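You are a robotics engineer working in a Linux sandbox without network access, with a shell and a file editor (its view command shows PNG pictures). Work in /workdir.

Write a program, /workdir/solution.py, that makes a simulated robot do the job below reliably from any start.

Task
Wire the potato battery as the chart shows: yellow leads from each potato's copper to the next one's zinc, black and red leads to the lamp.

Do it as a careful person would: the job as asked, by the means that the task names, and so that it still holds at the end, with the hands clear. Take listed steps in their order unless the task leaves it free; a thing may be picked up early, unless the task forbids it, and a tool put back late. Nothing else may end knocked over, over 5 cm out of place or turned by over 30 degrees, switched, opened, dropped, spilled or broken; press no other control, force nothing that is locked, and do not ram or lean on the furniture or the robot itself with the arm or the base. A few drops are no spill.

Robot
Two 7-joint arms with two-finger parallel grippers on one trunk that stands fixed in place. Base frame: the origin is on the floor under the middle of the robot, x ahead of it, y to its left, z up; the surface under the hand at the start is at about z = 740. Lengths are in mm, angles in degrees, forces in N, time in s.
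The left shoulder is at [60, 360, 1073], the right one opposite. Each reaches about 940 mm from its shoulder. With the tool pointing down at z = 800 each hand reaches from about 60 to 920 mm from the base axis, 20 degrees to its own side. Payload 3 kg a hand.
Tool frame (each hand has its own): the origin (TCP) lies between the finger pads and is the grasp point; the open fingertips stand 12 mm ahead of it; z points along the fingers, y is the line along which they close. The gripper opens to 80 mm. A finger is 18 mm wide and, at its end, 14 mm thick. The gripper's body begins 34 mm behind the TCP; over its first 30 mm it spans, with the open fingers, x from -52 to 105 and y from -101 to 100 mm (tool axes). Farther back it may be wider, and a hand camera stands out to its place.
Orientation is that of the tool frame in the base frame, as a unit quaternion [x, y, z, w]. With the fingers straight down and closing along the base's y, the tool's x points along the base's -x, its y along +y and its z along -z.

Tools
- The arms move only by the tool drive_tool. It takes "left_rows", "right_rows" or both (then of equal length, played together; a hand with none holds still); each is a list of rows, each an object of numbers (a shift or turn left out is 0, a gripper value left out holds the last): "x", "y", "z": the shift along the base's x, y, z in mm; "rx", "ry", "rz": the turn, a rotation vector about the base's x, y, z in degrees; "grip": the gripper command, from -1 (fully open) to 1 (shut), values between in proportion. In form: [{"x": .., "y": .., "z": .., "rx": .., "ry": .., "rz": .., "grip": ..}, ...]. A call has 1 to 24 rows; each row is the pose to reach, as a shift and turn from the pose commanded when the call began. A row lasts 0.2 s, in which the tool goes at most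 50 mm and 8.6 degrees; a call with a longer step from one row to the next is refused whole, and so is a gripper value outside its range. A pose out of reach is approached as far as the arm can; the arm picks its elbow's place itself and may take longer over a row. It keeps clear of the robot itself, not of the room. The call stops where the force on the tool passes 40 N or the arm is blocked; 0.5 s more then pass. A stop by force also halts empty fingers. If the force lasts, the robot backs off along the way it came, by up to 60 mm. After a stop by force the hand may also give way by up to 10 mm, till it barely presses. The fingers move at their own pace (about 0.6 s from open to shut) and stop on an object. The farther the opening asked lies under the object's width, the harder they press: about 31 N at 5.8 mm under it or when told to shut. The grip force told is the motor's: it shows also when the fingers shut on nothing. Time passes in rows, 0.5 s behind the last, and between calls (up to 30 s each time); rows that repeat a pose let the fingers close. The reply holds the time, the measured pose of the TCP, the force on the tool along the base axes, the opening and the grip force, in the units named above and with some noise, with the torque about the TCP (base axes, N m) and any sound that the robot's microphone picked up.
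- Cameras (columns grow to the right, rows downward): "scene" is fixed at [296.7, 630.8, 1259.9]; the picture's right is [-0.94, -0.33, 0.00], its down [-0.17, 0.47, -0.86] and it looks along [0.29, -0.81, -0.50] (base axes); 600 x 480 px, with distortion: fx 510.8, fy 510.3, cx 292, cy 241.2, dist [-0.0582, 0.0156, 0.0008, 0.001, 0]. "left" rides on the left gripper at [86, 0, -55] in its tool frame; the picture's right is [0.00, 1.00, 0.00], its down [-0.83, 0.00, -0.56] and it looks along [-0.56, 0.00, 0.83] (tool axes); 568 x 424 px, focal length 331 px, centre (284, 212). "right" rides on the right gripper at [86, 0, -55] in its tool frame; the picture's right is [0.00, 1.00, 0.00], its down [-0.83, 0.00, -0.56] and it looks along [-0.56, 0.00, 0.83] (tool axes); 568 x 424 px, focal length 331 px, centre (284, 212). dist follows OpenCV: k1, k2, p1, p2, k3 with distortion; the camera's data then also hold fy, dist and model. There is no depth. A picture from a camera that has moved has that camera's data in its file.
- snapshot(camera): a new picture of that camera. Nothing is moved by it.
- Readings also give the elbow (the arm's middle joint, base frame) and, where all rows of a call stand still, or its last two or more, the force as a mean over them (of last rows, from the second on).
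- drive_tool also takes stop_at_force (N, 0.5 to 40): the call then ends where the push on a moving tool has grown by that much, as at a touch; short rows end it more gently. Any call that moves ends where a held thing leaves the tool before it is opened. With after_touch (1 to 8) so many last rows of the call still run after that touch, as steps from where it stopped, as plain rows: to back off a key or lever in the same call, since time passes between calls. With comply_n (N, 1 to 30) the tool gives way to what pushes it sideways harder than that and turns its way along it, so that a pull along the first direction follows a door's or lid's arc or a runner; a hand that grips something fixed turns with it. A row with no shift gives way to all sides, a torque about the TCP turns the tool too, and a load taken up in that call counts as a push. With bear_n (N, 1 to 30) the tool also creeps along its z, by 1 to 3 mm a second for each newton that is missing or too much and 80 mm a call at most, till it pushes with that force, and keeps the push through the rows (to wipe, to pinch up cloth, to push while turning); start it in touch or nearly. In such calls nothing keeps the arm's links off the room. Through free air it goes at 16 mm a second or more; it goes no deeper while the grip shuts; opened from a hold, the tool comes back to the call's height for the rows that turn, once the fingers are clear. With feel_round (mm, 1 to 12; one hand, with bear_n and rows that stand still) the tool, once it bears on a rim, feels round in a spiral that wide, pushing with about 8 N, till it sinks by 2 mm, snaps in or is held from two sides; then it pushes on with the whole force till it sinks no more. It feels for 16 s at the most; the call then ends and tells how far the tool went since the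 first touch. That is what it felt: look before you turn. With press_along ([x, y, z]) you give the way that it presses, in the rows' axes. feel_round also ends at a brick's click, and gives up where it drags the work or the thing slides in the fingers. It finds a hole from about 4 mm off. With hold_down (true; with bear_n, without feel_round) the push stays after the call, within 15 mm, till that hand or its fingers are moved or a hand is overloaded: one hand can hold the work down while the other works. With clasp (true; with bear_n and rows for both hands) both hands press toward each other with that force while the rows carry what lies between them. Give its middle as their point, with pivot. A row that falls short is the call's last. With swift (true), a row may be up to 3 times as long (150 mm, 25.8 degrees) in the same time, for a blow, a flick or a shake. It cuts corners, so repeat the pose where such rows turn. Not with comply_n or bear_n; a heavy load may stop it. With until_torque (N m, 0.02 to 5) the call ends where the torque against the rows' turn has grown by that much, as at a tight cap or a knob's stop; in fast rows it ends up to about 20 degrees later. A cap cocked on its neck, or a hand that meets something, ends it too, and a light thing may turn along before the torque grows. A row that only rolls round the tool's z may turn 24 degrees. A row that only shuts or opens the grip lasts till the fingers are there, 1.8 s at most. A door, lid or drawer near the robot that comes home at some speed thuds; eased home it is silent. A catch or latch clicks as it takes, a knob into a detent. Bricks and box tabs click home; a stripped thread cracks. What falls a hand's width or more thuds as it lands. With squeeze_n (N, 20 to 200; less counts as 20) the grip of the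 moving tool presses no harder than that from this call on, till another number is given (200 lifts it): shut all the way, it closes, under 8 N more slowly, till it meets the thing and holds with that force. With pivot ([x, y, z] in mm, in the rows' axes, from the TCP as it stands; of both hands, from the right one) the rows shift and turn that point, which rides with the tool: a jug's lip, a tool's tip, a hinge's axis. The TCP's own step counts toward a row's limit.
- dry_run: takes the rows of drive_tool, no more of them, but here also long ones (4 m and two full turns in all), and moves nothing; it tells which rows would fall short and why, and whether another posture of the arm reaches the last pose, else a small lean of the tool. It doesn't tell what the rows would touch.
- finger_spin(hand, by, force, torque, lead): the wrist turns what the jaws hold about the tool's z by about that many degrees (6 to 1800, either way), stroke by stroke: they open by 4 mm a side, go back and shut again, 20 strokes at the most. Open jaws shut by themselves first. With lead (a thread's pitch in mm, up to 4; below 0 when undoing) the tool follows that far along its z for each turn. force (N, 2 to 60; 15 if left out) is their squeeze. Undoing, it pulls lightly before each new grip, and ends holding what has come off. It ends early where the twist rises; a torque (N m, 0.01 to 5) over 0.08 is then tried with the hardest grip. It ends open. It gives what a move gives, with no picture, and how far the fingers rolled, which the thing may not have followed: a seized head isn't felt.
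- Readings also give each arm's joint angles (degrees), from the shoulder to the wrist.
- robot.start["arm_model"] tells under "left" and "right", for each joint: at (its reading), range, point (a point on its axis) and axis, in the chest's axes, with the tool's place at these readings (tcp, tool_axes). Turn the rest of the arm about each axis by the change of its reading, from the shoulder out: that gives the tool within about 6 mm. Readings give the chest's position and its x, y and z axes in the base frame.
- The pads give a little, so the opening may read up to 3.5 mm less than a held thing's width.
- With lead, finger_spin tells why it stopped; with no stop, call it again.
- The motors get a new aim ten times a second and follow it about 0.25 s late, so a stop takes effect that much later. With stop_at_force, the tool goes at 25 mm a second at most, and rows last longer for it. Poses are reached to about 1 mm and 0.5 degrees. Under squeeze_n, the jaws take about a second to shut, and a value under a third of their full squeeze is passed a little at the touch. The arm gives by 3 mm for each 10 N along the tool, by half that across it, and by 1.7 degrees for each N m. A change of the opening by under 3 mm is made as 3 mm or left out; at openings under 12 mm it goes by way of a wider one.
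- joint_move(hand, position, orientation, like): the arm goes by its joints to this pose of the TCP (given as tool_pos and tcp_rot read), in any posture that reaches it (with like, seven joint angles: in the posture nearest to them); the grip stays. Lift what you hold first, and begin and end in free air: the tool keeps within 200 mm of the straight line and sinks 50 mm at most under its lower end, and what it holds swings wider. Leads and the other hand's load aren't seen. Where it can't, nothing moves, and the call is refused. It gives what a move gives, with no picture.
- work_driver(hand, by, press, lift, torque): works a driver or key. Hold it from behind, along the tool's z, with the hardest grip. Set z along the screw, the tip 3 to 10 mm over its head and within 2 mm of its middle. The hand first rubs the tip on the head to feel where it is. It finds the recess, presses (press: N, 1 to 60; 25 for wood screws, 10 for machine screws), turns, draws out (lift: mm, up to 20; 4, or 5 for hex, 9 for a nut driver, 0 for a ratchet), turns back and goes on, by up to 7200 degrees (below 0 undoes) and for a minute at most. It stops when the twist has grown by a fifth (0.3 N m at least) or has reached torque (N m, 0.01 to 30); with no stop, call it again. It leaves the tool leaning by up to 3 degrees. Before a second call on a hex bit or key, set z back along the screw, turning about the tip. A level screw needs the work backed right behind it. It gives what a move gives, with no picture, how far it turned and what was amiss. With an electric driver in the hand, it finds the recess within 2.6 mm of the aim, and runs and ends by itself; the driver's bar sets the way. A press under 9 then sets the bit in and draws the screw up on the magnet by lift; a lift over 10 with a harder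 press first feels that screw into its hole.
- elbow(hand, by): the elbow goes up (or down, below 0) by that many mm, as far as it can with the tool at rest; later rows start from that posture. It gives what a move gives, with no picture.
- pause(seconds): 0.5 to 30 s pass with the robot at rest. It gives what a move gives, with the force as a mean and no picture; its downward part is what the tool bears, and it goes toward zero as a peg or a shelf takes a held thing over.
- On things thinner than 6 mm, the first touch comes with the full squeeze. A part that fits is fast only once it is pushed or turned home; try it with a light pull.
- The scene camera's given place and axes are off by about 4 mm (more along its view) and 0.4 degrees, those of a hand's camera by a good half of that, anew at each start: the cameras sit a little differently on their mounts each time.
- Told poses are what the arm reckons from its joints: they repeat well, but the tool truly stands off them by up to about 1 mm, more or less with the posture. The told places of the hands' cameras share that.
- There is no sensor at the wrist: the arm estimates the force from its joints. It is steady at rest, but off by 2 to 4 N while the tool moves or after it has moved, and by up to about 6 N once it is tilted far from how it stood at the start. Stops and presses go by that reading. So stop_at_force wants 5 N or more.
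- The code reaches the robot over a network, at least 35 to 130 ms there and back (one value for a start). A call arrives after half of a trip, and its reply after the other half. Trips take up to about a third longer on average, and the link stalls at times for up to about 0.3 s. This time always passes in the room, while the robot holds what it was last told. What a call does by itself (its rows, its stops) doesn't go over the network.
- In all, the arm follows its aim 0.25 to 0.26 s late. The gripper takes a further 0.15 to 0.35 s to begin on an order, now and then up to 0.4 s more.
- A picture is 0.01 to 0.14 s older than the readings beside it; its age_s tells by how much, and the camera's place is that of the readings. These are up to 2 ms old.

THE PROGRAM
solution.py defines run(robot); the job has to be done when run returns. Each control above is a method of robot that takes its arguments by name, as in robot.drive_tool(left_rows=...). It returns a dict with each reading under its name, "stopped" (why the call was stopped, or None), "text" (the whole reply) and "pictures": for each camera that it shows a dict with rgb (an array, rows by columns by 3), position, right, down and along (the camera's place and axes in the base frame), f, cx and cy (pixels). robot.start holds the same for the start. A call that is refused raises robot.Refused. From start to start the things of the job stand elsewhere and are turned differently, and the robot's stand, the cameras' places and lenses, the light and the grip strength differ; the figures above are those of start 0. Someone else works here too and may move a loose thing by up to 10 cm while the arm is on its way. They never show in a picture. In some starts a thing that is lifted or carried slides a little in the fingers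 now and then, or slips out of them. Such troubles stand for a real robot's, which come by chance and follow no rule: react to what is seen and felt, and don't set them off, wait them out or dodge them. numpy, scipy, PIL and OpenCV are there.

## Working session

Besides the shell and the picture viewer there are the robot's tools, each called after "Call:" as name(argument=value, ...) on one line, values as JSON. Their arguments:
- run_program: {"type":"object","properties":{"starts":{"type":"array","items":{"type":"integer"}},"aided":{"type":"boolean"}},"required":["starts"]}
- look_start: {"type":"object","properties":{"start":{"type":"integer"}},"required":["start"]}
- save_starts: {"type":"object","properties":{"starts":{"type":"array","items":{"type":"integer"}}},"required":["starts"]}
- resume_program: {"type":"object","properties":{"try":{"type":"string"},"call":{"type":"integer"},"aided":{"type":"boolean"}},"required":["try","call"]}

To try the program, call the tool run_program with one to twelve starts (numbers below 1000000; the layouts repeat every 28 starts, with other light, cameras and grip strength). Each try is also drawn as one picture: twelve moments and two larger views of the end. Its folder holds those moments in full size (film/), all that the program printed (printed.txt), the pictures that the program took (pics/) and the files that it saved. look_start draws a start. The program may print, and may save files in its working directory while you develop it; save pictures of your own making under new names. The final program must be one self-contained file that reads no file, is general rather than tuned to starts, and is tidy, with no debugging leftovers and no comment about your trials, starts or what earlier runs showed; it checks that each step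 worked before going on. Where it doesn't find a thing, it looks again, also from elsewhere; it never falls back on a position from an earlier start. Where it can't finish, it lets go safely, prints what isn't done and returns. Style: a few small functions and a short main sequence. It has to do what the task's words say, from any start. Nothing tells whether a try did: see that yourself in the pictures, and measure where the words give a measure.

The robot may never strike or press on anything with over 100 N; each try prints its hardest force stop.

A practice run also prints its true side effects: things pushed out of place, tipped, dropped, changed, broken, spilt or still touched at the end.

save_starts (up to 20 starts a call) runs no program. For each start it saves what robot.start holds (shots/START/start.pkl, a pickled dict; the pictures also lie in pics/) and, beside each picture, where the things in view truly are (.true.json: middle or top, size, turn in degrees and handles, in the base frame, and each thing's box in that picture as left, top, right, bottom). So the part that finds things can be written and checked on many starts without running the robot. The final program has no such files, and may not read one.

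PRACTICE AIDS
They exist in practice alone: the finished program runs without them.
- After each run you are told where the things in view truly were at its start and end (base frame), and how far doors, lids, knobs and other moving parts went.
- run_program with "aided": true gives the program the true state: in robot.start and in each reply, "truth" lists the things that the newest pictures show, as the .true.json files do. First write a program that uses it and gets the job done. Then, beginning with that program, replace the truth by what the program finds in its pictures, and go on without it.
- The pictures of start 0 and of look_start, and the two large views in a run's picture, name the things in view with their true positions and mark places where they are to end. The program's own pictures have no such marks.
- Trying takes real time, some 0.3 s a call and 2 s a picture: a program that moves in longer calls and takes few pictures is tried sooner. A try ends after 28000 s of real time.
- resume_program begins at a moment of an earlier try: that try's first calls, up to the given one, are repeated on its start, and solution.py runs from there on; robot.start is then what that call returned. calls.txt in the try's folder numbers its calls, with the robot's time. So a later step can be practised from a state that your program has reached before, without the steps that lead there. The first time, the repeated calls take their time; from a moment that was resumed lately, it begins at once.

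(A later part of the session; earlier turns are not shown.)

View /workdir/view/a.png

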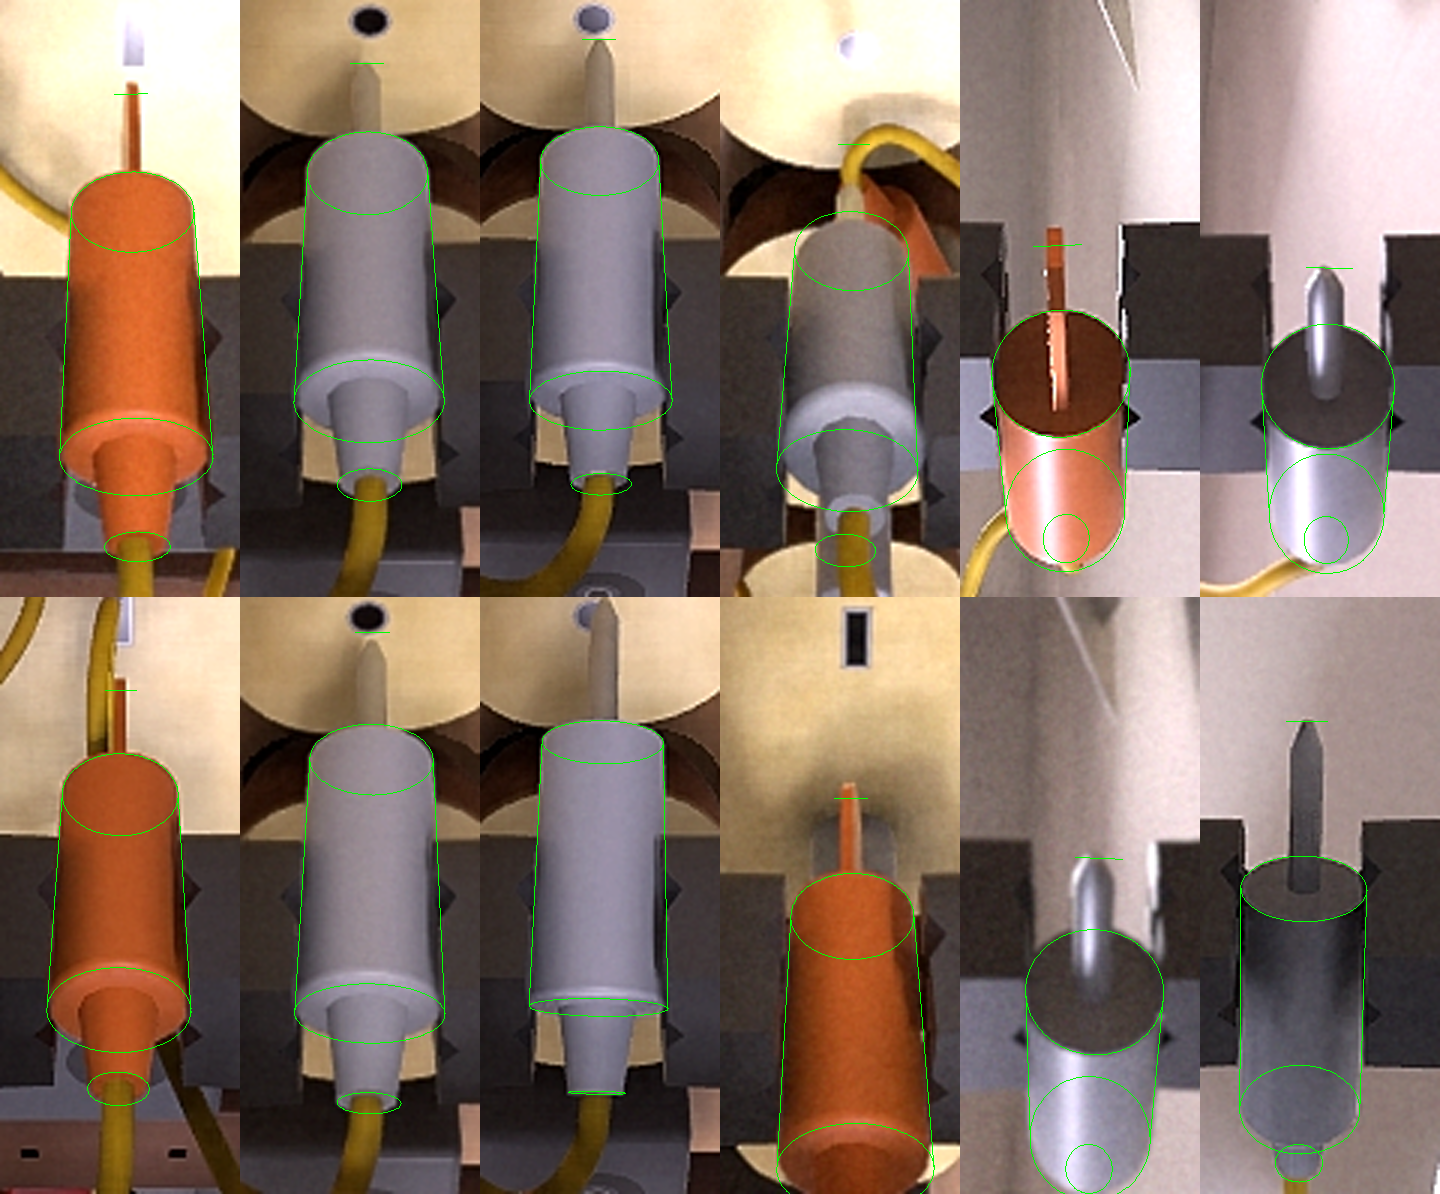

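```bash
cd /workdir; ls; ls src runs; wc -l src/*.py; cat src/10_base.py src/20_motion.py
```

```text
__pycache__
data.py
dev.py
devlib.py
io_.py
kin.py
m1.py
ortho.py
pics
runs
shots
solution.py
src
start0
t1.py
t10.py
t11.py
t2.py
t3.py
t4.py
t5.py
t6.py
t7.py
t8.py
t9.py
t_cal.py
t_cal2.py
tile.py
tl.py
truth.py
view
vr.py
vw.py
runs:
002_start1
004_start0
005_start0
006_start0
007_start0
008_start0
009_start0
010_start0
010_start5
011_start1
011_start12
011_start14
011_start18
011_start20
011_start26
011_start4
011_start6
011_start7
011_start9
012_start20
013_start20
014_start20
015_start20
016_start20
017_start0
017_start12
017_start20
017_start5
018_start0
018_start20
018_start7

src:
10_base.py
20_motion.py
30_board.py
40_cords.py
50_plugs.py
55_hanging.py
60_layout.py
70_grasp.py
75_take.py
80_pass.py
85_insert.py
95_main.py
  134 src/10_base.py
  147 src/20_motion.py
  161 src/30_board.py
   80 src/40_cords.py
   89 src/50_plugs.py
   47 src/55_hanging.py
   91 src/60_layout.py
  121 src/70_grasp.py
  115 src/75_take.py
  151 src/80_pass.py
   80 src/85_insert.py
   26 src/95_main.py
 1242 total
"""Wire the potato battery.

Each lead is lifted off the table, its plugs are passed from hand to hand until one
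hand holds them along their axis, and they are pushed into their holes under sight.
Lengths are in mm; poses are (position, rotation matrix) in the base frame.
"""
import functools
import itertools

import cv2
import numpy as np
from scipy import ndimage, optimize, stats
from scipy.sparse import csgraph
from scipy.spatial import cKDTree
from scipy.spatial.transform import Rotation

X, Y, Z = np.eye(3)
HANDS = ("left", "right")
SIDE = {"left": 1, "right": -1}
OTHER = {"left": "right", "right": "left"}
CAMERA_AT, CAMERA_PITCH = np.array([86.0, 0.0, -55.0]), 34.0
WRIST, EASY_REACH = 207.0, 765.0

TABLE, POTATO_TOP, RACK_TOP = 740.0, 47.5, 27.5
POTATOES = [(x, y) for x in (-45, 45) for y in (98, 0, -98)]
HOLES = {"1Zn": (-45, 118, 0), "1Cu": (-45, 78, 0), "2Zn": (-45, 20, 0), "2Cu": (-45, -20, 0),
         "3Zn": (-45, -78, 0), "3Cu": (-45, -118, 0), "4Zn": (45, -118, 0), "4Cu": (45, -78, 0),
         "5Zn": (45, -20, 0), "5Cu": (45, 20, 0), "6Zn": (45, 78, 0), "6Cu": (45, 118, 0),
         "black socket": (-45, 186, 0), "red socket": (45, 186, 0)}
LEADS = [("yellow", {"copper": f"{n}Cu", "zinc": f"{n + 1}Zn"}) for n in range(1, 6)]
LEADS += [("black", {"zinc": "1Zn", "black": "black socket"}), ("red", {"copper": "6Cu", "red": "red socket"})]
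USUAL_TINT = np.array([0.04, 0.0, 0.11])
COLOURS = ("yellow", "black", "red")
LAMP_LEAD = {"zinc": "black", "copper": "red"}
BODY, RADIUS, TIP, SLEEVE, CORD = 26.0, 6.5, 18.0, 7.0, 290.0
GRIP_APART, V_PITCH = 22.5, 50.0


class Setback(Exception):
    """A step did not work out; the lead in work is begun anew."""


# ---------------------------------------------------------------- geometry

def unit(v):
    v = np.asarray(v, float)
    return v / (np.linalg.norm(v, axis=-1, keepdims=True) + 1e-12)


def turn(axis, degrees):
    return Rotation.from_rotvec(unit(axis) * np.radians(degrees)).as_matrix()


def rotvec(R):
    return np.degrees(Rotation.from_matrix(R).as_rotvec())


def angle(a, b):
    return np.degrees(np.arccos(np.clip(unit(a) @ unit(b), -1, 1)))


def frame(z, x):
    """Tool axes with the fingers along z and the camera's side towards x."""
    z = unit(z)
    x = unit(x - z * (x @ z))
    return np.column_stack([x, np.cross(z, x), z])


def viewpoint(eye, target, up):
    """The tool pose that puts the hand's camera at eye, looking at target."""
    R = frame(target - eye, up) @ turn(Y, CAMERA_PITCH)
    return eye - R @ CAMERA_AT, R


def grid(xs, ys, z):
    return np.stack(np.broadcast_arrays(xs[:, None], ys[None, :], float(z)), -1)


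def box_points(xs, ys, zs):
    return np.array(list(itertools.product(xs, ys, zs)), float)


def sample(image, uv, nearest=False):
    """The image's values at the pixels uv (any shape); zero outside."""
    flat = np.asarray(uv, np.float32).reshape(-1, 2)
    count = len(flat)
    flat = np.resize(flat, (count // 1024 + 1, 1024, 2))
    out = cv2.remap(image, flat, None, cv2.INTER_NEAREST if nearest else cv2.INTER_LINEAR)
    return out.reshape((-1,) + image.shape[2:])[:count].reshape(uv.shape[:-1] + image.shape[2:])


class Picture:
    """A picture of a hand's camera, with the camera's place corrected by its calibration."""

    def __init__(self, data, hand, opening, correction, tint):
        self.hand, self.raw = hand, np.log(data["rgb"].astype(np.float32) + 10)
        self.f, self.centre = data["f"], np.array([data["cx"], data["cy"]]) - 0.5
        self.told = np.array(data["position"]), np.column_stack([data["right"], data["down"], data["along"]])
        down, across = np.indices(self.raw.shape[:2]) - self.centre[::-1, None, None]
        self.clear = ((down < 80) | (np.abs(across) < 1.55 * opening - 6)).astype(np.float32)
        self.correct(correction)
        self.balance(tint)

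    def correct(self, correction):
        eye, axes = self.told
        self.eye = eye + axes @ correction[:3]
        self.axes = axes @ Rotation.from_rotvec(np.radians(correction[3:])).as_matrix()

    def balance(self, tint):
        """Splits the log colours into lightness, red over green and green over blue; grey has none of these."""
        self.log = self.raw - np.float32(tint)
        red, green, blue = np.moveaxis(self.log, -1, 0)
        self.light, self.warm, self.yellow = (red + green + blue) / 3, red - green, green - blue

    def project(self, points):
        local = (points - self.eye) @ self.axes
        return self.f * local[..., :2] / np.maximum(local[..., 2:], 1.0) + self.centre

    def ray(self, uv):
        xy = (np.asarray(uv, float) - self.centre) / self.f
        return unit(np.concatenate([xy, np.ones_like(xy[..., :1])], -1) @ self.axes.T)

    def on_level(self, uv, z):
        ray = self.ray(uv)
        return self.eye + ray * ((z - self.eye[2]) / ray[..., 2])[..., None]

    def lookup(self, image, points):
        return sample(image, self.project(points))


def share(pictures, test, points):
    """For each point, the share of the pictures that show it in which it passes a colour test."""
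    seen = sum(p.lookup(p.clear, points) for p in pictures)
    return sum(p.lookup(p.clear * test(p), points) for p in pictures) / np.maximum(seen, 1)


# ---------------------------------------------------------------- the arms

class Arm:
    """One arm's kinematics, to tell ahead whether its joints allow a way."""

    def __init__(self, start, hand):
        model, chest = start["arm_model"][hand], np.array(start["chest axes"]).T
        origin = np.array(start["chest position"])
        self.zero, self.range = np.radians(model["at"]), np.radians(model["range"])
        self.points, self.axes = model["point"] @ chest.T + origin, model["axis"] @ chest.T
        self.tcp, self.tool = chest @ model["tcp"] + origin, chest @ np.array(model["tool_axes"]).T

    def forward(self, joints):
        R, shift, points, axes = np.eye(3), np.zeros(3), [], []
        turns = Rotation.from_rotvec(self.axes * (joints - self.zero)[:, None]).as_matrix()
        for point, axis, M in zip(self.points, self.axes, turns):
            points.append(R @ point + shift)
            axes.append(R @ axis)
            shift, R = shift + R @ (point - M @ point), R @ M
        return R @ self.tcp + shift, R @ self.tool, np.array(points), np.array(axes)

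    def follow(self, joints, poses):
        """The joints at the end of a way, and the least room (degrees) that they have on its second half."""
        low, high = self.range.T
        room = []
        for position, R in poses:
            for _ in range(4):
                at, tool, points, axes = self.forward(joints)
                error = np.r_[(position - at) / 300, np.radians(rotvec(R @ tool.T))]
                J = np.r_[np.cross(axes, at - points).T / 300, axes.T]
                inverse = J.T @ np.linalg.inv(J @ J.T + 1e-3 * np.eye(6))
                strain = (2 * joints - low - high) / (high - low)
                step = inverse @ error - (np.eye(7) - inverse @ J) @ (0.1 * strain ** 5)
                joints = np.clip(joints + step * min(1, 0.4 / np.abs(step).max()), low, high)
            spare = np.minimum(joints - low - np.radians([0, 0, 0, 20, 0, 0, 0]), high - joints)
            room.append(np.degrees(spare.min()) - 300 * np.linalg.norm(error))
        return joints, min(room[len(room) // 2:])

    def plan(self, joints, start, goal):
        """The better of the two ways round for the wrist: (way, joints at its end, room)."""
        swing = unit(np.cross(start[1][:, 2], goal[1][:, 2]) + 1e-9 * X), angle(start[1][:, 2], goal[1][:, 2])
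        roll = rotvec((turn(*swing) @ start[1]).T @ goal[1])[2]
        options = []
        for twist in (roll, roll - 360 * np.sign(roll)):
            way = Way(start, goal[0] - start[0], swing, twist)
            count = 2 + int(max(way.length / 100, way.turned / 20))
            options.append((way, *self.follow(joints, [way.at(t) for t in np.linspace(0, 1, count + 1)[1:]])))
            if options[-1][2] > 8 or abs(roll) < 25:
                break
        return max(options, key=lambda option: option[2])


class Way:
    """A straight move, along which the tool swings its axis over and rolls about it."""

    def __init__(self, start, shift, swing, twist):
        self.start, self.shift, self.swing, self.twist = start, shift, swing, twist
        self.length, self.turned = np.linalg.norm(shift), np.hypot(swing[1], twist)

    def at(self, t):
        return self.start[0] + t * self.shift, turn(self.swing[0], t * self.swing[1]) @ self.start[1] @ turn(Z, t * self.twist)


class Rig:
    """The robot, with its last readings and its cameras' calibration."""

    def __init__(self, robot):
        self.robot, self.state = robot, robot.start
        self.arms = {hand: Arm(robot.start, hand) for hand in HANDS}
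        self.correction = {hand: np.zeros(6) for hand in HANDS}
        self.tint = {hand: USUAL_TINT for hand in HANDS}
        self.aim = {hand: self.pose(hand) for hand in HANDS}
        self.shut = dict.fromkeys(HANDS, False)

    def pose(self, hand):
        return np.array(self.state[hand + "_tool_pos"]), Rotation.from_quat(self.state[hand + "_tcp_rot"]).as_matrix()

    def joints(self, hand):
        return np.radians(self.state[hand + "_joint angles"])

    def width(self, hand):
        return self.state[hand + "_grip_width"]

    def force(self, hand):
        return np.array(self.state[hand + "_contact_force"])

    def stretch(self, hand, pose):
        """How far a pose puts the wrist from the shoulder."""
        return np.linalg.norm(pose[0] - WRIST * pose[1][:, 2] - self.arms[hand].points[1])

    def within_reach(self, hand, pose):
        """The pose, drawn level towards the shoulder as far as the arm needs."""
        inward = unit((self.arms[hand].points[1] - pose[0]) * [1, 1, 0])
        return pose[0] + inward * 1.15 * max(self.stretch(hand, pose) - EASY_REACH, 0), pose[1]

    def plan(self, hand, goal):
        return self.arms[hand].plan(self.joints(hand), self.aim[hand], goal)

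    def drive(self, poses, **options):
        """One call through the listed poses of each hand; tells why it stopped, if it did."""
        rows = {}
        for hand, path in poses.items():
            position, R = self.aim[hand]
            steps = [np.r_[p - position, rotvec(M @ R.T)].tolist() for p, M in path]
            rows[hand + "_rows"] = [dict(zip(("x", "y", "z", "rx", "ry", "rz"), step)) for step in steps]
        self.state = self.robot.drive_tool(**rows, **options)
        lost = self.state["stopped"] or "out of reach" in self.state["text"]
        self.aim.update({hand: self.pose(hand) if lost else path[-1] for hand, path in poses.items()})
        return self.state["stopped"]

    def move(self, goals, step=45.0):
        """Takes the hands to their goals together, starting and ending gently."""
        ways = {hand: self.plan(hand, goal)[0] for hand, goal in goals.items()}
        rows = max(max(way.length / step, way.turned / 7.5) for way in ways.values())
        count = int(rows + (1.9 if rows > 1 else 1))
        pace = np.ones(count)
        pace[[0, -1]] = 0.55
        times = np.cumsum(pace) / pace.sum()
        for part in np.array_split(times, (count - 1) // 22 + 1):
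            stopped = self.drive({hand: [way.at(t) for t in part] for hand, way in ways.items()})
            if stopped or any(self.missed(hand, way.at(part[-1])) for hand, way in ways.items()):
                raise Setback(f"a move fell short ({stopped or 'out of reach'})")

    def missed(self, hand, goal):
        position, R = self.pose(hand)
        return np.linalg.norm(position - goal[0]) > 6 or np.linalg.norm(rotvec(R @ goal[1].T)) > 4

    def shift(self, hand, by, step=45.0):
        position, R = self.aim[hand]
        self.move({hand: (position + by, R)}, step)

    def grip(self, hand, width):
        self.state = self.robot.drive_tool(**{hand + "_rows": [{"grip": 1 - width / 40}]})
        self.shut[hand] = width == 0
        return self.width(hand)

    def has_plug(self, hand):
        return 9.5 < self.width(hand) < 14.5

    def wait(self, seconds):
        self.state = self.robot.pause(seconds=seconds)

    def look(self, hand):
        data = self.robot.snapshot(camera=hand)["pictures"][hand]
        return Picture(data, hand, self.width(hand), self.correction[hand], self.tint[hand])
```

```bash
cd /workdir; cat src/30_board.py src/40_cords.py src/50_plugs.py src/55_hanging.py
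```

```text
# ---------------------------------------------------------------- the board

def is_potato(picture):
    return (picture.yellow > 0.26) & (picture.warm < 0.17)


def rough_board(pictures):
    """The middle of the six potatoes, or None where they are not in view."""
    xs, ys = np.arange(250.0, 850, 2), np.arange(-500.0, 400, 2)
    seen = share(pictures, is_potato, grid(xs, ys, TABLE + POTATO_TOP))
    pattern = np.full((91, 161), -0.5, np.float32)
    for x, y in POTATOES:
        cv2.ellipse(pattern, (80 + y // 2, 45 + x // 2), (19, 13), 0, 0, 360, 1, -1)
    match = cv2.filter2D(seen, -1, pattern, borderType=cv2.BORDER_CONSTANT)
    i, j = np.unravel_index(match.argmax(), match.shape)
    return np.array([xs[i], ys[j], TABLE + POTATO_TOP]) if match.max() > 0.4 * (pattern > 0).sum() else None


def find_hole(picture, near, reach):
    """The pixel of a potato's hole that lies within reach of a point, or None."""
    steps = np.arange(-reach - 7, reach + 7.1, 0.5)
    points = grid(steps + near[0], steps + near[1], near[2])
    patch = picture.lookup(picture.log, points)
    flesh = np.median(patch.reshape(-1, 3), 0)
    if patch.min() <= 0 or flesh[1] - flesh[2] < 0.2 or flesh[0] - flesh[1] > 0.2:
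        return None
    change = patch - flesh
    weight = np.maximum(-2 * change.mean(2), (change[..., 2] - change[..., 1]) / 0.27)
    labels, count = ndimage.label(weight > 0.55)
    for label in range(1, count + 1):
        spot = labels == label
        if 30 < spot.sum() < 260 and not (spot[[0, -1]].any() or spot[:, [0, -1]].any()):
            mass = np.clip(weight - 0.3, 0, 0.5) * ndimage.binary_dilation(spot, iterations=2)
            middle = (points * mass[..., None]).sum((0, 1)) / mass.sum()
            if np.linalg.norm(middle - near) < reach:
                return picture.project(middle)
    return None


class Board:
    """The board's place. Its own axes start in the middle of the potatoes' tops."""

    def __init__(self, middle, yaw=0.0):
        self.middle, self.R = middle, turn(Z, yaw)

    def point(self, local):
        return self.middle + np.asarray(local, float) @ self.R.T

    def local(self, points):
        return (points - self.middle) @ self.R


def calibrate(pictures, middle):
    """Fits the board's place and both cameras' mounts to the holes in the pictures."""
    holes = np.array([hole for name, hole in HOLES.items() if name[0].isdigit()], float)
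    prior = np.r_[np.zeros(4), [0.05, 0.05, 0.05, 0.5, 0.5, 0.5] * 2]

    def apply(guess):
        corrections = dict(zip(HANDS, guess[4:].reshape(2, 6)))
        for picture in pictures:
            picture.correct(corrections[picture.hand])
        return Board(middle + guess[:3], guess[3]), corrections

    def misfit(guess, sightings):
        points = apply(guess)[0].point(holes)
        return np.concatenate([p.project(points[k]) - pixel for p, k, pixel in sightings] + [prior * guess])

    guess = np.zeros(16)
    for reach in (11, 7, 4):
        points = apply(guess)[0].point(holes)
        sightings = [(p, k, find_hole(p, point, reach)) for p in pictures for k, point in enumerate(points)]
        sightings = [sighting for sighting in sightings if sighting[2] is not None]
        if any(sum(p.hand == hand for p, _, _ in sightings) < 15 for hand in HANDS):
            raise Setback("too few of the board's holes were seen")
        guess = optimize.least_squares(misfit, guess, args=(sightings,), loss="soft_l1", f_scale=0.7).x
    return apply(guess)


def tint_of(pictures, board):
    """A camera's colour cast, judged by the potatoes."""
    points = board.point([(x, y, 0) for x, y in POTATOES])
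    flesh = np.concatenate([p.lookup(p.raw, points)[p.lookup(p.clear, points) > 0.9] for p in pictures])
    return np.median(flesh - flesh[:, 1:2], 0) - [0.09, 0.0, -0.33]


class Scenery:
    """What stands on the table, as a map of heights over the board's axes."""
    XS, YS = np.arange(-340.0, 440, 2), np.arange(-620.0, 680, 2)

    def __init__(self, board, pictures):
        self.board, self.table = board, board.middle[2] - POTATO_TOP
        self.x, self.y = x, y = np.meshgrid(self.XS, self.YS, indexing="ij")
        self.heights = np.full(x.shape, self.table, np.float32)
        self.add((np.abs(x) < 101) & (y > -158) & (y < 221), 20.5)
        self.add((np.abs(x) < 67) & (np.abs(y - 186) < 26), POTATO_TOP)
        self.add(np.hypot(x, y - 186) < 9, POTATO_TOP + 18)
        for px, py in POTATOES:
            self.add(np.abs((x - px) / 29) ** 3 + np.abs((y - py) / 42) ** 3 < 1, POTATO_TOP)
        self.add(x > 285, 1000)
        self.rack_holes = np.concatenate([self.add_rack(pictures, 1, 6), self.add_rack(pictures, -1, 8)])
        self.add_chart(pictures)

    def add(self, where, height):
        self.heights = np.where(where, np.maximum(self.heights, self.table + height), self.heights).astype(np.float32)

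    def level(self, height):
        return self.board.point(grid(self.XS, self.YS, height - POTATO_TOP))

    def add_rack(self, pictures, side, holes):
        """Finds the rack on one side of the board; returns its holes."""
        wood = share(pictures, lambda p: (p.warm > 0.17) & (p.warm < 0.6) & (p.yellow < 0.75 * p.warm + 0.05), self.level(RACK_TOP))
        wood *= (np.abs(self.y - 31 - 280 * side) < 95) & (np.abs(self.x) < 260)
        half = np.array([20 * holes - 6, 21.5])

        def outline(x, y, yaw):
            return np.maximum(np.abs(x * np.cos(yaw) + y * np.sin(yaw)) - half[0], np.abs(y * np.cos(yaw) - x * np.sin(yaw)) - half[1])

        fits = []
        for yaw in np.radians(np.arange(-15, 15.1, 0.75)):
            distance = outline(*np.mgrid[-180:181:2, -80:81:2], yaw)
            match = cv2.filter2D(wood, -1, np.float32((distance < 0) - 0.5 * (distance < 8)))
            fits.append((match.max(), yaw, np.unravel_index(match.argmax(), match.shape)))
        _, yaw, cell = max(fits)
        self.add(outline(self.x - self.x[cell], self.y - self.y[cell], yaw) < 1, RACK_TOP)
        along = 40 * (np.arange(holes) - (holes - 1) / 2)[:, None] * [np.cos(yaw), np.sin(yaw), 0]
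        return self.level(RACK_TOP)[cell] + along @ self.board.R.T

    def add_chart(self, pictures):
        """Finds the chart by the lower edge of its tan panel."""
        tan = share(pictures, lambda p: (p.yellow > 0.17) & (p.warm < 0.3), self.level(52)) > 0.5
        tan = ndimage.binary_opening(tan & (self.x > 118) & (np.abs(self.y - 31) < 330), np.ones((5, 9)))
        edge = np.where(tan.any(0), self.XS[tan.argmax(0)], np.inf)
        if np.isfinite(edge).sum() < 100:
            raise Setback("the chart was not seen")
        inside = edge < np.percentile(edge[np.isfinite(edge)], 30) + 14
        slope, offset = stats.siegelslopes(edge[inside], self.YS[inside])
        first, last = self.YS[inside][[0, -1]]
        behind = self.x - (offset - 16 + slope * self.y)
        self.add((behind > 0) & (np.abs(self.y - (first + last) / 2) < 214), np.minimum(behind * 3.55 + 3, 310))

    def with_posts(self, tops):
        """The heights, with upright plugs that reach up to the given points."""
        heights = self.heights.copy()
        for top in tops:
            x, y, _ = self.board.local(top)
            heights[np.hypot(self.x - x, self.y - y) < RADIUS + 1] = top[2]
        return heights

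    def height(self, points, heights=None):
        cells = (self.board.local(points)[..., 1::-1] - [self.YS[0], self.XS[0]]) / 2
        return np.maximum(sample(self.heights if heights is None else heights, cells, nearest=True), self.table)

    def shows(self, picture, points):
        """Whether the picture has a free view of the points."""
        rise = (picture.eye - points) / np.maximum(picture.eye[2] - points[..., 2:], 20)
        free = picture.lookup(picture.clear, points) > 0.9
        for climb in (7, 18, 40):
            free &= self.height(points + climb * rise) < points[..., 2] + climb
        return free


# ---------------------------------------------------------------- cords

@functools.lru_cache(maxsize=80)
def cord_map(picture, colour):
    """From 0 to 1: how much each pixel looks like the middle of a cord of that colour."""
    if colour == "yellow":
        value = (picture.yellow - 1.2 * np.maximum(picture.warm - 0.2, 0)) / 0.3
    elif colour == "red":
        value = (picture.warm - 1.6 * np.maximum(picture.yellow, 0)) / 0.4
    else:
        value = -(picture.light + 1.5 * np.maximum(np.abs(picture.warm) + np.abs(picture.yellow) - 0.2, 0)) / 0.6
    value = cv2.GaussianBlur(value, (0, 0), 1.0)
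    ridge = cv2.morphologyEx(value, cv2.MORPH_TOPHAT, cv2.getStructuringElement(cv2.MORPH_ELLIPSE, (13, 13)))
    if colour == "black":
        ridge *= np.abs(picture.warm) + np.abs(picture.yellow) < 0.3
    else:
        ridge *= value > 0.4
    peak = cv2.dilate(ridge, np.ones((5, 5)))
    return ridge / np.maximum(peak, 0.7) * picture.clear


def sweep(pictures, maps, seeds, scenery, rise, pool):
    """Slides each picture's seed pixels along their rays till the other pictures' maps agree.

    Seeds within pool pixels of each other vote together. Returns the points and their scores.
    """
    found, scores = [np.zeros((0, 3))], [np.zeros(0)]
    for picture, pixels in zip(pictures, seeds):
        low = scenery.board.local(picture.on_level(pixels, scenery.table + 20))
        pixels = pixels[(np.abs(low[:, 0] - 35) < 275) & (np.abs(low[:, 1] - 30) < 500)]
        if not len(pixels):
            continue
        points = picture.on_level(pixels[:, None], scenery.table + rise)
        votes, seen = np.zeros((2,) + points.shape[:2])
        for other, image in zip(pictures, maps):
            if other is not picture and np.linalg.norm(other.eye - picture.eye) < 260:
                shown = scenery.shows(other, points)
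                votes += shown * other.lookup(image, points)
                seen += shown
        score = votes / np.maximum(seen + 0.4, 2.4) * (points[..., 2] > scenery.height(points) - 2) - rise / 2000
        near = np.linalg.norm(pixels[:, None] - pixels, axis=2) <= pool
        score = (2 * near @ score / near.sum(1, keepdims=True) + score) / 3
        best = np.arange(len(pixels)), score.argmax(1)
        rival = np.where(np.abs(rise - rise[best[1], None]) > (7 if pool else 25), score, 0).max(1)
        found.append(points[best])
        scores.append(score[best] * (score[best] > rival + 0.07))
    return np.concatenate(found), np.concatenate(scores)


def crest_pixels(image):
    crest = (image >= cv2.dilate(image, np.ones((1, 5)))) | (image >= cv2.dilate(image, np.ones((5, 1))))
    pixels = np.argwhere(crest & (image > 0.6))[:, ::-1]
    return pixels[np.unique(pixels // 3, axis=0, return_index=True)[1]]


def trace_cords(pictures, scenery, colour):
    """Points along the cords of one colour."""
    maps = [cord_map(picture, colour) for picture in pictures]
    rise = np.r_[np.arange(0.5, 60, 1.0), np.arange(60, 200, 2.0)]
    points, scores = sweep(pictures, maps, [crest_pixels(image) for image in maps], scenery, rise, 7)
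    fittings = scenery.board.point([(-45, 186, 0), (0, 186, 8), (45, 186, 0)])
    return thin_out(points[(scores > 0.5) & (cKDTree(fittings).query(points)[0] > 17)])


def thin_out(points):
    """Averages the points along each cord and drops stray ones."""
    if len(points) < 10:
        return np.zeros((0, 3))
    groups = [group for group in cKDTree(points).query_ball_point(points, 3.0) if len(group) > 2]
    points = np.array([points[group].mean(0) for group in groups]).reshape(-1, 3)
    points = points[np.unique(points // 2.5, axis=0, return_index=True)[1]]
    _, piece = csgraph.connected_components(links(points))
    return points[np.bincount(piece)[piece] > 9]


def links(points, reach=7.0):
    tree = cKDTree(points)
    return tree.sparse_distance_matrix(tree, reach).tocsr()


# ---------------------------------------------------------------- plugs

@functools.lru_cache(maxsize=32)
def plug_map(picture, kind):
    """From 0 to 1: how much each pixel has the colour of such a plug's body."""
    def near(warm, yellow, warm_spread, yellow_spread):
        return np.exp(-(((picture.warm - warm) / warm_spread) ** 2 + ((picture.yellow - yellow) / yellow_spread) ** 2) ** 2 / 2)

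    if kind == "copper":
        return near(0.58, 0.62, 0.22, 0.3) * np.clip((picture.light - 3.5) / 0.4, 0, 1)
    if kind == "red":
        return near(1.0, 0.05, 0.42, 0.22)
    if kind == "black":
        return near(0, 0, 0.15, 0.15) * np.clip((4.55 - picture.light) / 0.35, 0, 1)
    return near(0, 0, 0.09, 0.09) * np.clip((picture.light - 3.9) / 0.3, 0, 1)


class Plug:
    """A plug as seen: the middle of its body, its axis (towards the tip) and how well it fits the pictures."""

    def __init__(self, kind, middle, axis, score=0.0):
        self.kind, self.middle, self.axis, self.score, self.colour = kind, middle, axis, score, None

    def at(self, along):
        return self.middle + np.multiply.outer(along, self.axis)


def outline_of_body():
    """Points round the body's outline: along its axis (-1 to 1), across it, and on its end faces' rims."""
    rim = np.radians([15, 35, 55, 125, 145, 165])
    sides = [(along, across, 0) for along in np.linspace(-0.8, 0.8, 5) for across in (-1, 1)]
    return np.array(sides + [(end, np.cos(a), end * np.sin(a)) for end in (-1, 1) for a in rim])


OUTLINE = outline_of_body()


def plug_fit(picture, colour, middles, axes, blur):
    """How well each pose explains one picture, and how much of it the picture shows."""
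    view = middles - picture.eye
    gap = blur * np.linalg.norm(view[0]) / picture.f
    across = unit(np.cross(axes, view))
    rim = np.cross(across, axes) * -np.sign((axes * view).sum(1))[:, None]
    basis = np.stack([axes, across, rim], 1)

    def pixels(local):
        return picture.project(middles[:, None] + np.asarray(local, float) @ basis)

    def contrast(a, b):
        return np.tanh(np.linalg.norm(sample(picture.log, a) - sample(picture.log, b), axis=-1) / 0.5)

    size = np.array([BODY / 2, RADIUS, RADIUS])
    inner, outer, core = pixels(OUTLINE * (size - gap)), pixels(OUTLINE * (size + gap)), pixels(OUTLINE * size * 0.55)
    pin, left, right = (pixels([(BODY / 2 + along, off, 0) for along in (6, 9, 12, 15)]) for off in (0, -5, 5))
    sleeve = pixels([(-BODY / 2 - along, off, 0) for along in (2, 5) for off in (-1.5, 1.5)])
    edge = contrast(inner, outer) + sample(colour, inner) - 0.7 * sample(colour, outer) + 0.5 * sample(colour, core)
    ends = 0.3 * np.minimum(contrast(pin, left), contrast(pin, right)).mean(1) + 0.15 * sample(colour, sleeve).mean(1)
    shown = sample(picture.clear, outer)
    return ((edge * shown).mean(1) + ends * shown.mean(1)) / 2.5, shown.mean(1)


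def fit_plug(pictures, kind, middle, axis, spread, lean):
    """Searches round a guess, by ever narrower draws, for the pose that explains the pictures best."""
    colours = [plug_map(picture, kind) for picture in pictures]
    draw = np.random.default_rng(0).normal

    def scores(poses, blur):
        fits = np.array([plug_fit(p, c, poses[:, :3], poses[:, 3:], blur) for p, c in zip(pictures, colours)])
        return fits[:, 0].sum(0) / np.maximum(fits[:, 1].sum(0), 0.7 * len(pictures))

    poses = np.r_[middle, axis] + draw(size=(900, 6)) * np.repeat([spread, lean], 3)
    for blur in np.geomspace(np.clip(spread, 1.5, 3.5), 1.2, 9):
        poses[:, 3:] = unit(poses[:, 3:])
        poses = np.r_[poses, poses[:30] * [1, 1, 1, -1, -1, -1]]
        poses = poses[poses[:, 3:] @ axis >= 0]
        score = scores(poses, blur)
        best = poses[np.argsort(-score)[:30]]
        alike = best * np.where(best[:, 3:] @ best[0, 3:] < 0, -1, 1)[:, None] ** [0, 0, 0, 1, 1, 1]
        scatter = np.linalg.cholesky(np.cov(alike.T) + np.diag(np.repeat([0.1, 0.005], 3) ** 2))
        poses = np.r_[best, best[np.minimum(np.abs(draw(size=250) * 10), 29).astype(int)] + 0.7 * draw(size=(250, 6)) @ scatter.T]
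    return Plug(kind, best[0, :3], best[0, 3:], score.max())


def blob_map(picture, kind, distance):
    """Peaks at 1 in the middle of patches that have a plug's colour and are at least as wide."""
    colour, size = plug_map(picture, kind), 3.5 * picture.f / distance
    return (cv2.GaussianBlur(colour, (0, 0), size) - cv2.GaussianBlur(colour, (0, 0), 4 * size)) * 1.6 * picture.clear


# ---------------------------------------------------------------- what hangs in the air

def hanging_cord(pictures, colour, top):
    """Points along the cord of one colour that hangs from a point; the pictures look along y."""
    maps, found = [cord_map(picture, colour) for picture in pictures], []
    for picture, image in zip(pictures, maps):
        rays = picture.ray(crest_pixels(image))[:, None]
        points = picture.eye + rays * (top[1] + np.arange(-90.0, 90)[:, None] - picture.eye[1]) / rays[..., 1:2]
        score = np.min([other.lookup(seen, points) for other, seen in zip(pictures, maps)], 0)
        score *= (np.abs(points[..., 0] - top[0]) < 90) & (np.abs(points[..., 2] - top[2] + 190) < 160)
        found.append(points[np.arange(len(points)), score.argmax(1)][score.max(1) > 0.45])
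    return thin_out(np.concatenate(found))


def hanging_plugs(pictures, cord, kinds):
    """The plugs at a hanging cord's lower ends, the lowest first."""
    ends = [point for point, group in zip(cord, cKDTree(cord).query_ball_point(cord, 9.0)) if point[2] <= cord[group, 2].min()]
    plugs = []
    for end, kind in itertools.product(sorted(ends, key=lambda point: point[2])[:5], kinds):
        plug = fit_plug(pictures, kind, end - 20 * Z, -Z, 6.0, 0.35)
        if plug.score > 0.62:
            plugs.append(plug)
    distinct = [plug for plug in plugs if all(np.linalg.norm(plug.middle - other.middle) > 10 or other.score <= plug.score for other in plugs)]
    return sorted(distinct, key=lambda plug: plug.middle[2])


def strip_direction(pictures, plug):
    """The direction of a copper strip's width, from how wide it looks in each picture."""
    first = unit(np.cross(plug.axis, X))
    options = np.array([turn(plug.axis, roll) @ first for roll in range(0, 180, 2)])
    offsets, misfit = np.arange(-7, 7.1, 0.2), 0
    for picture in pictures:
        across = unit(np.cross(plug.axis, plug.middle - picture.eye))
        profile = picture.lookup(picture.log, plug.at(BODY / 2 + np.arange(7.0, 13.5))[:, None] + offsets[:, None] * across).mean(0)
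        facing = np.abs(options @ across)
        halves = 3.6 * facing + 0.6 * np.sqrt(1 - facing ** 2)
        misfit = misfit + np.array([min(band_misfit(profile, offsets - shift, half) for shift in np.arange(-1, 1.1, 0.25)) for half in halves])
    return options[misfit.argmin()]


def band_misfit(profile, offsets, half):
    """How badly a band of one colour between two other colours explains a colour profile."""
    left, right = (1 / (1 + np.exp((half - side * offsets) / 0.2)) for side in (-1, 1))
    model = np.column_stack([left, right, 1 - left - right])
    return np.linalg.lstsq(model, profile, rcond=None)[1].sum() / (profile.var(0).sum() + 0.01)
```

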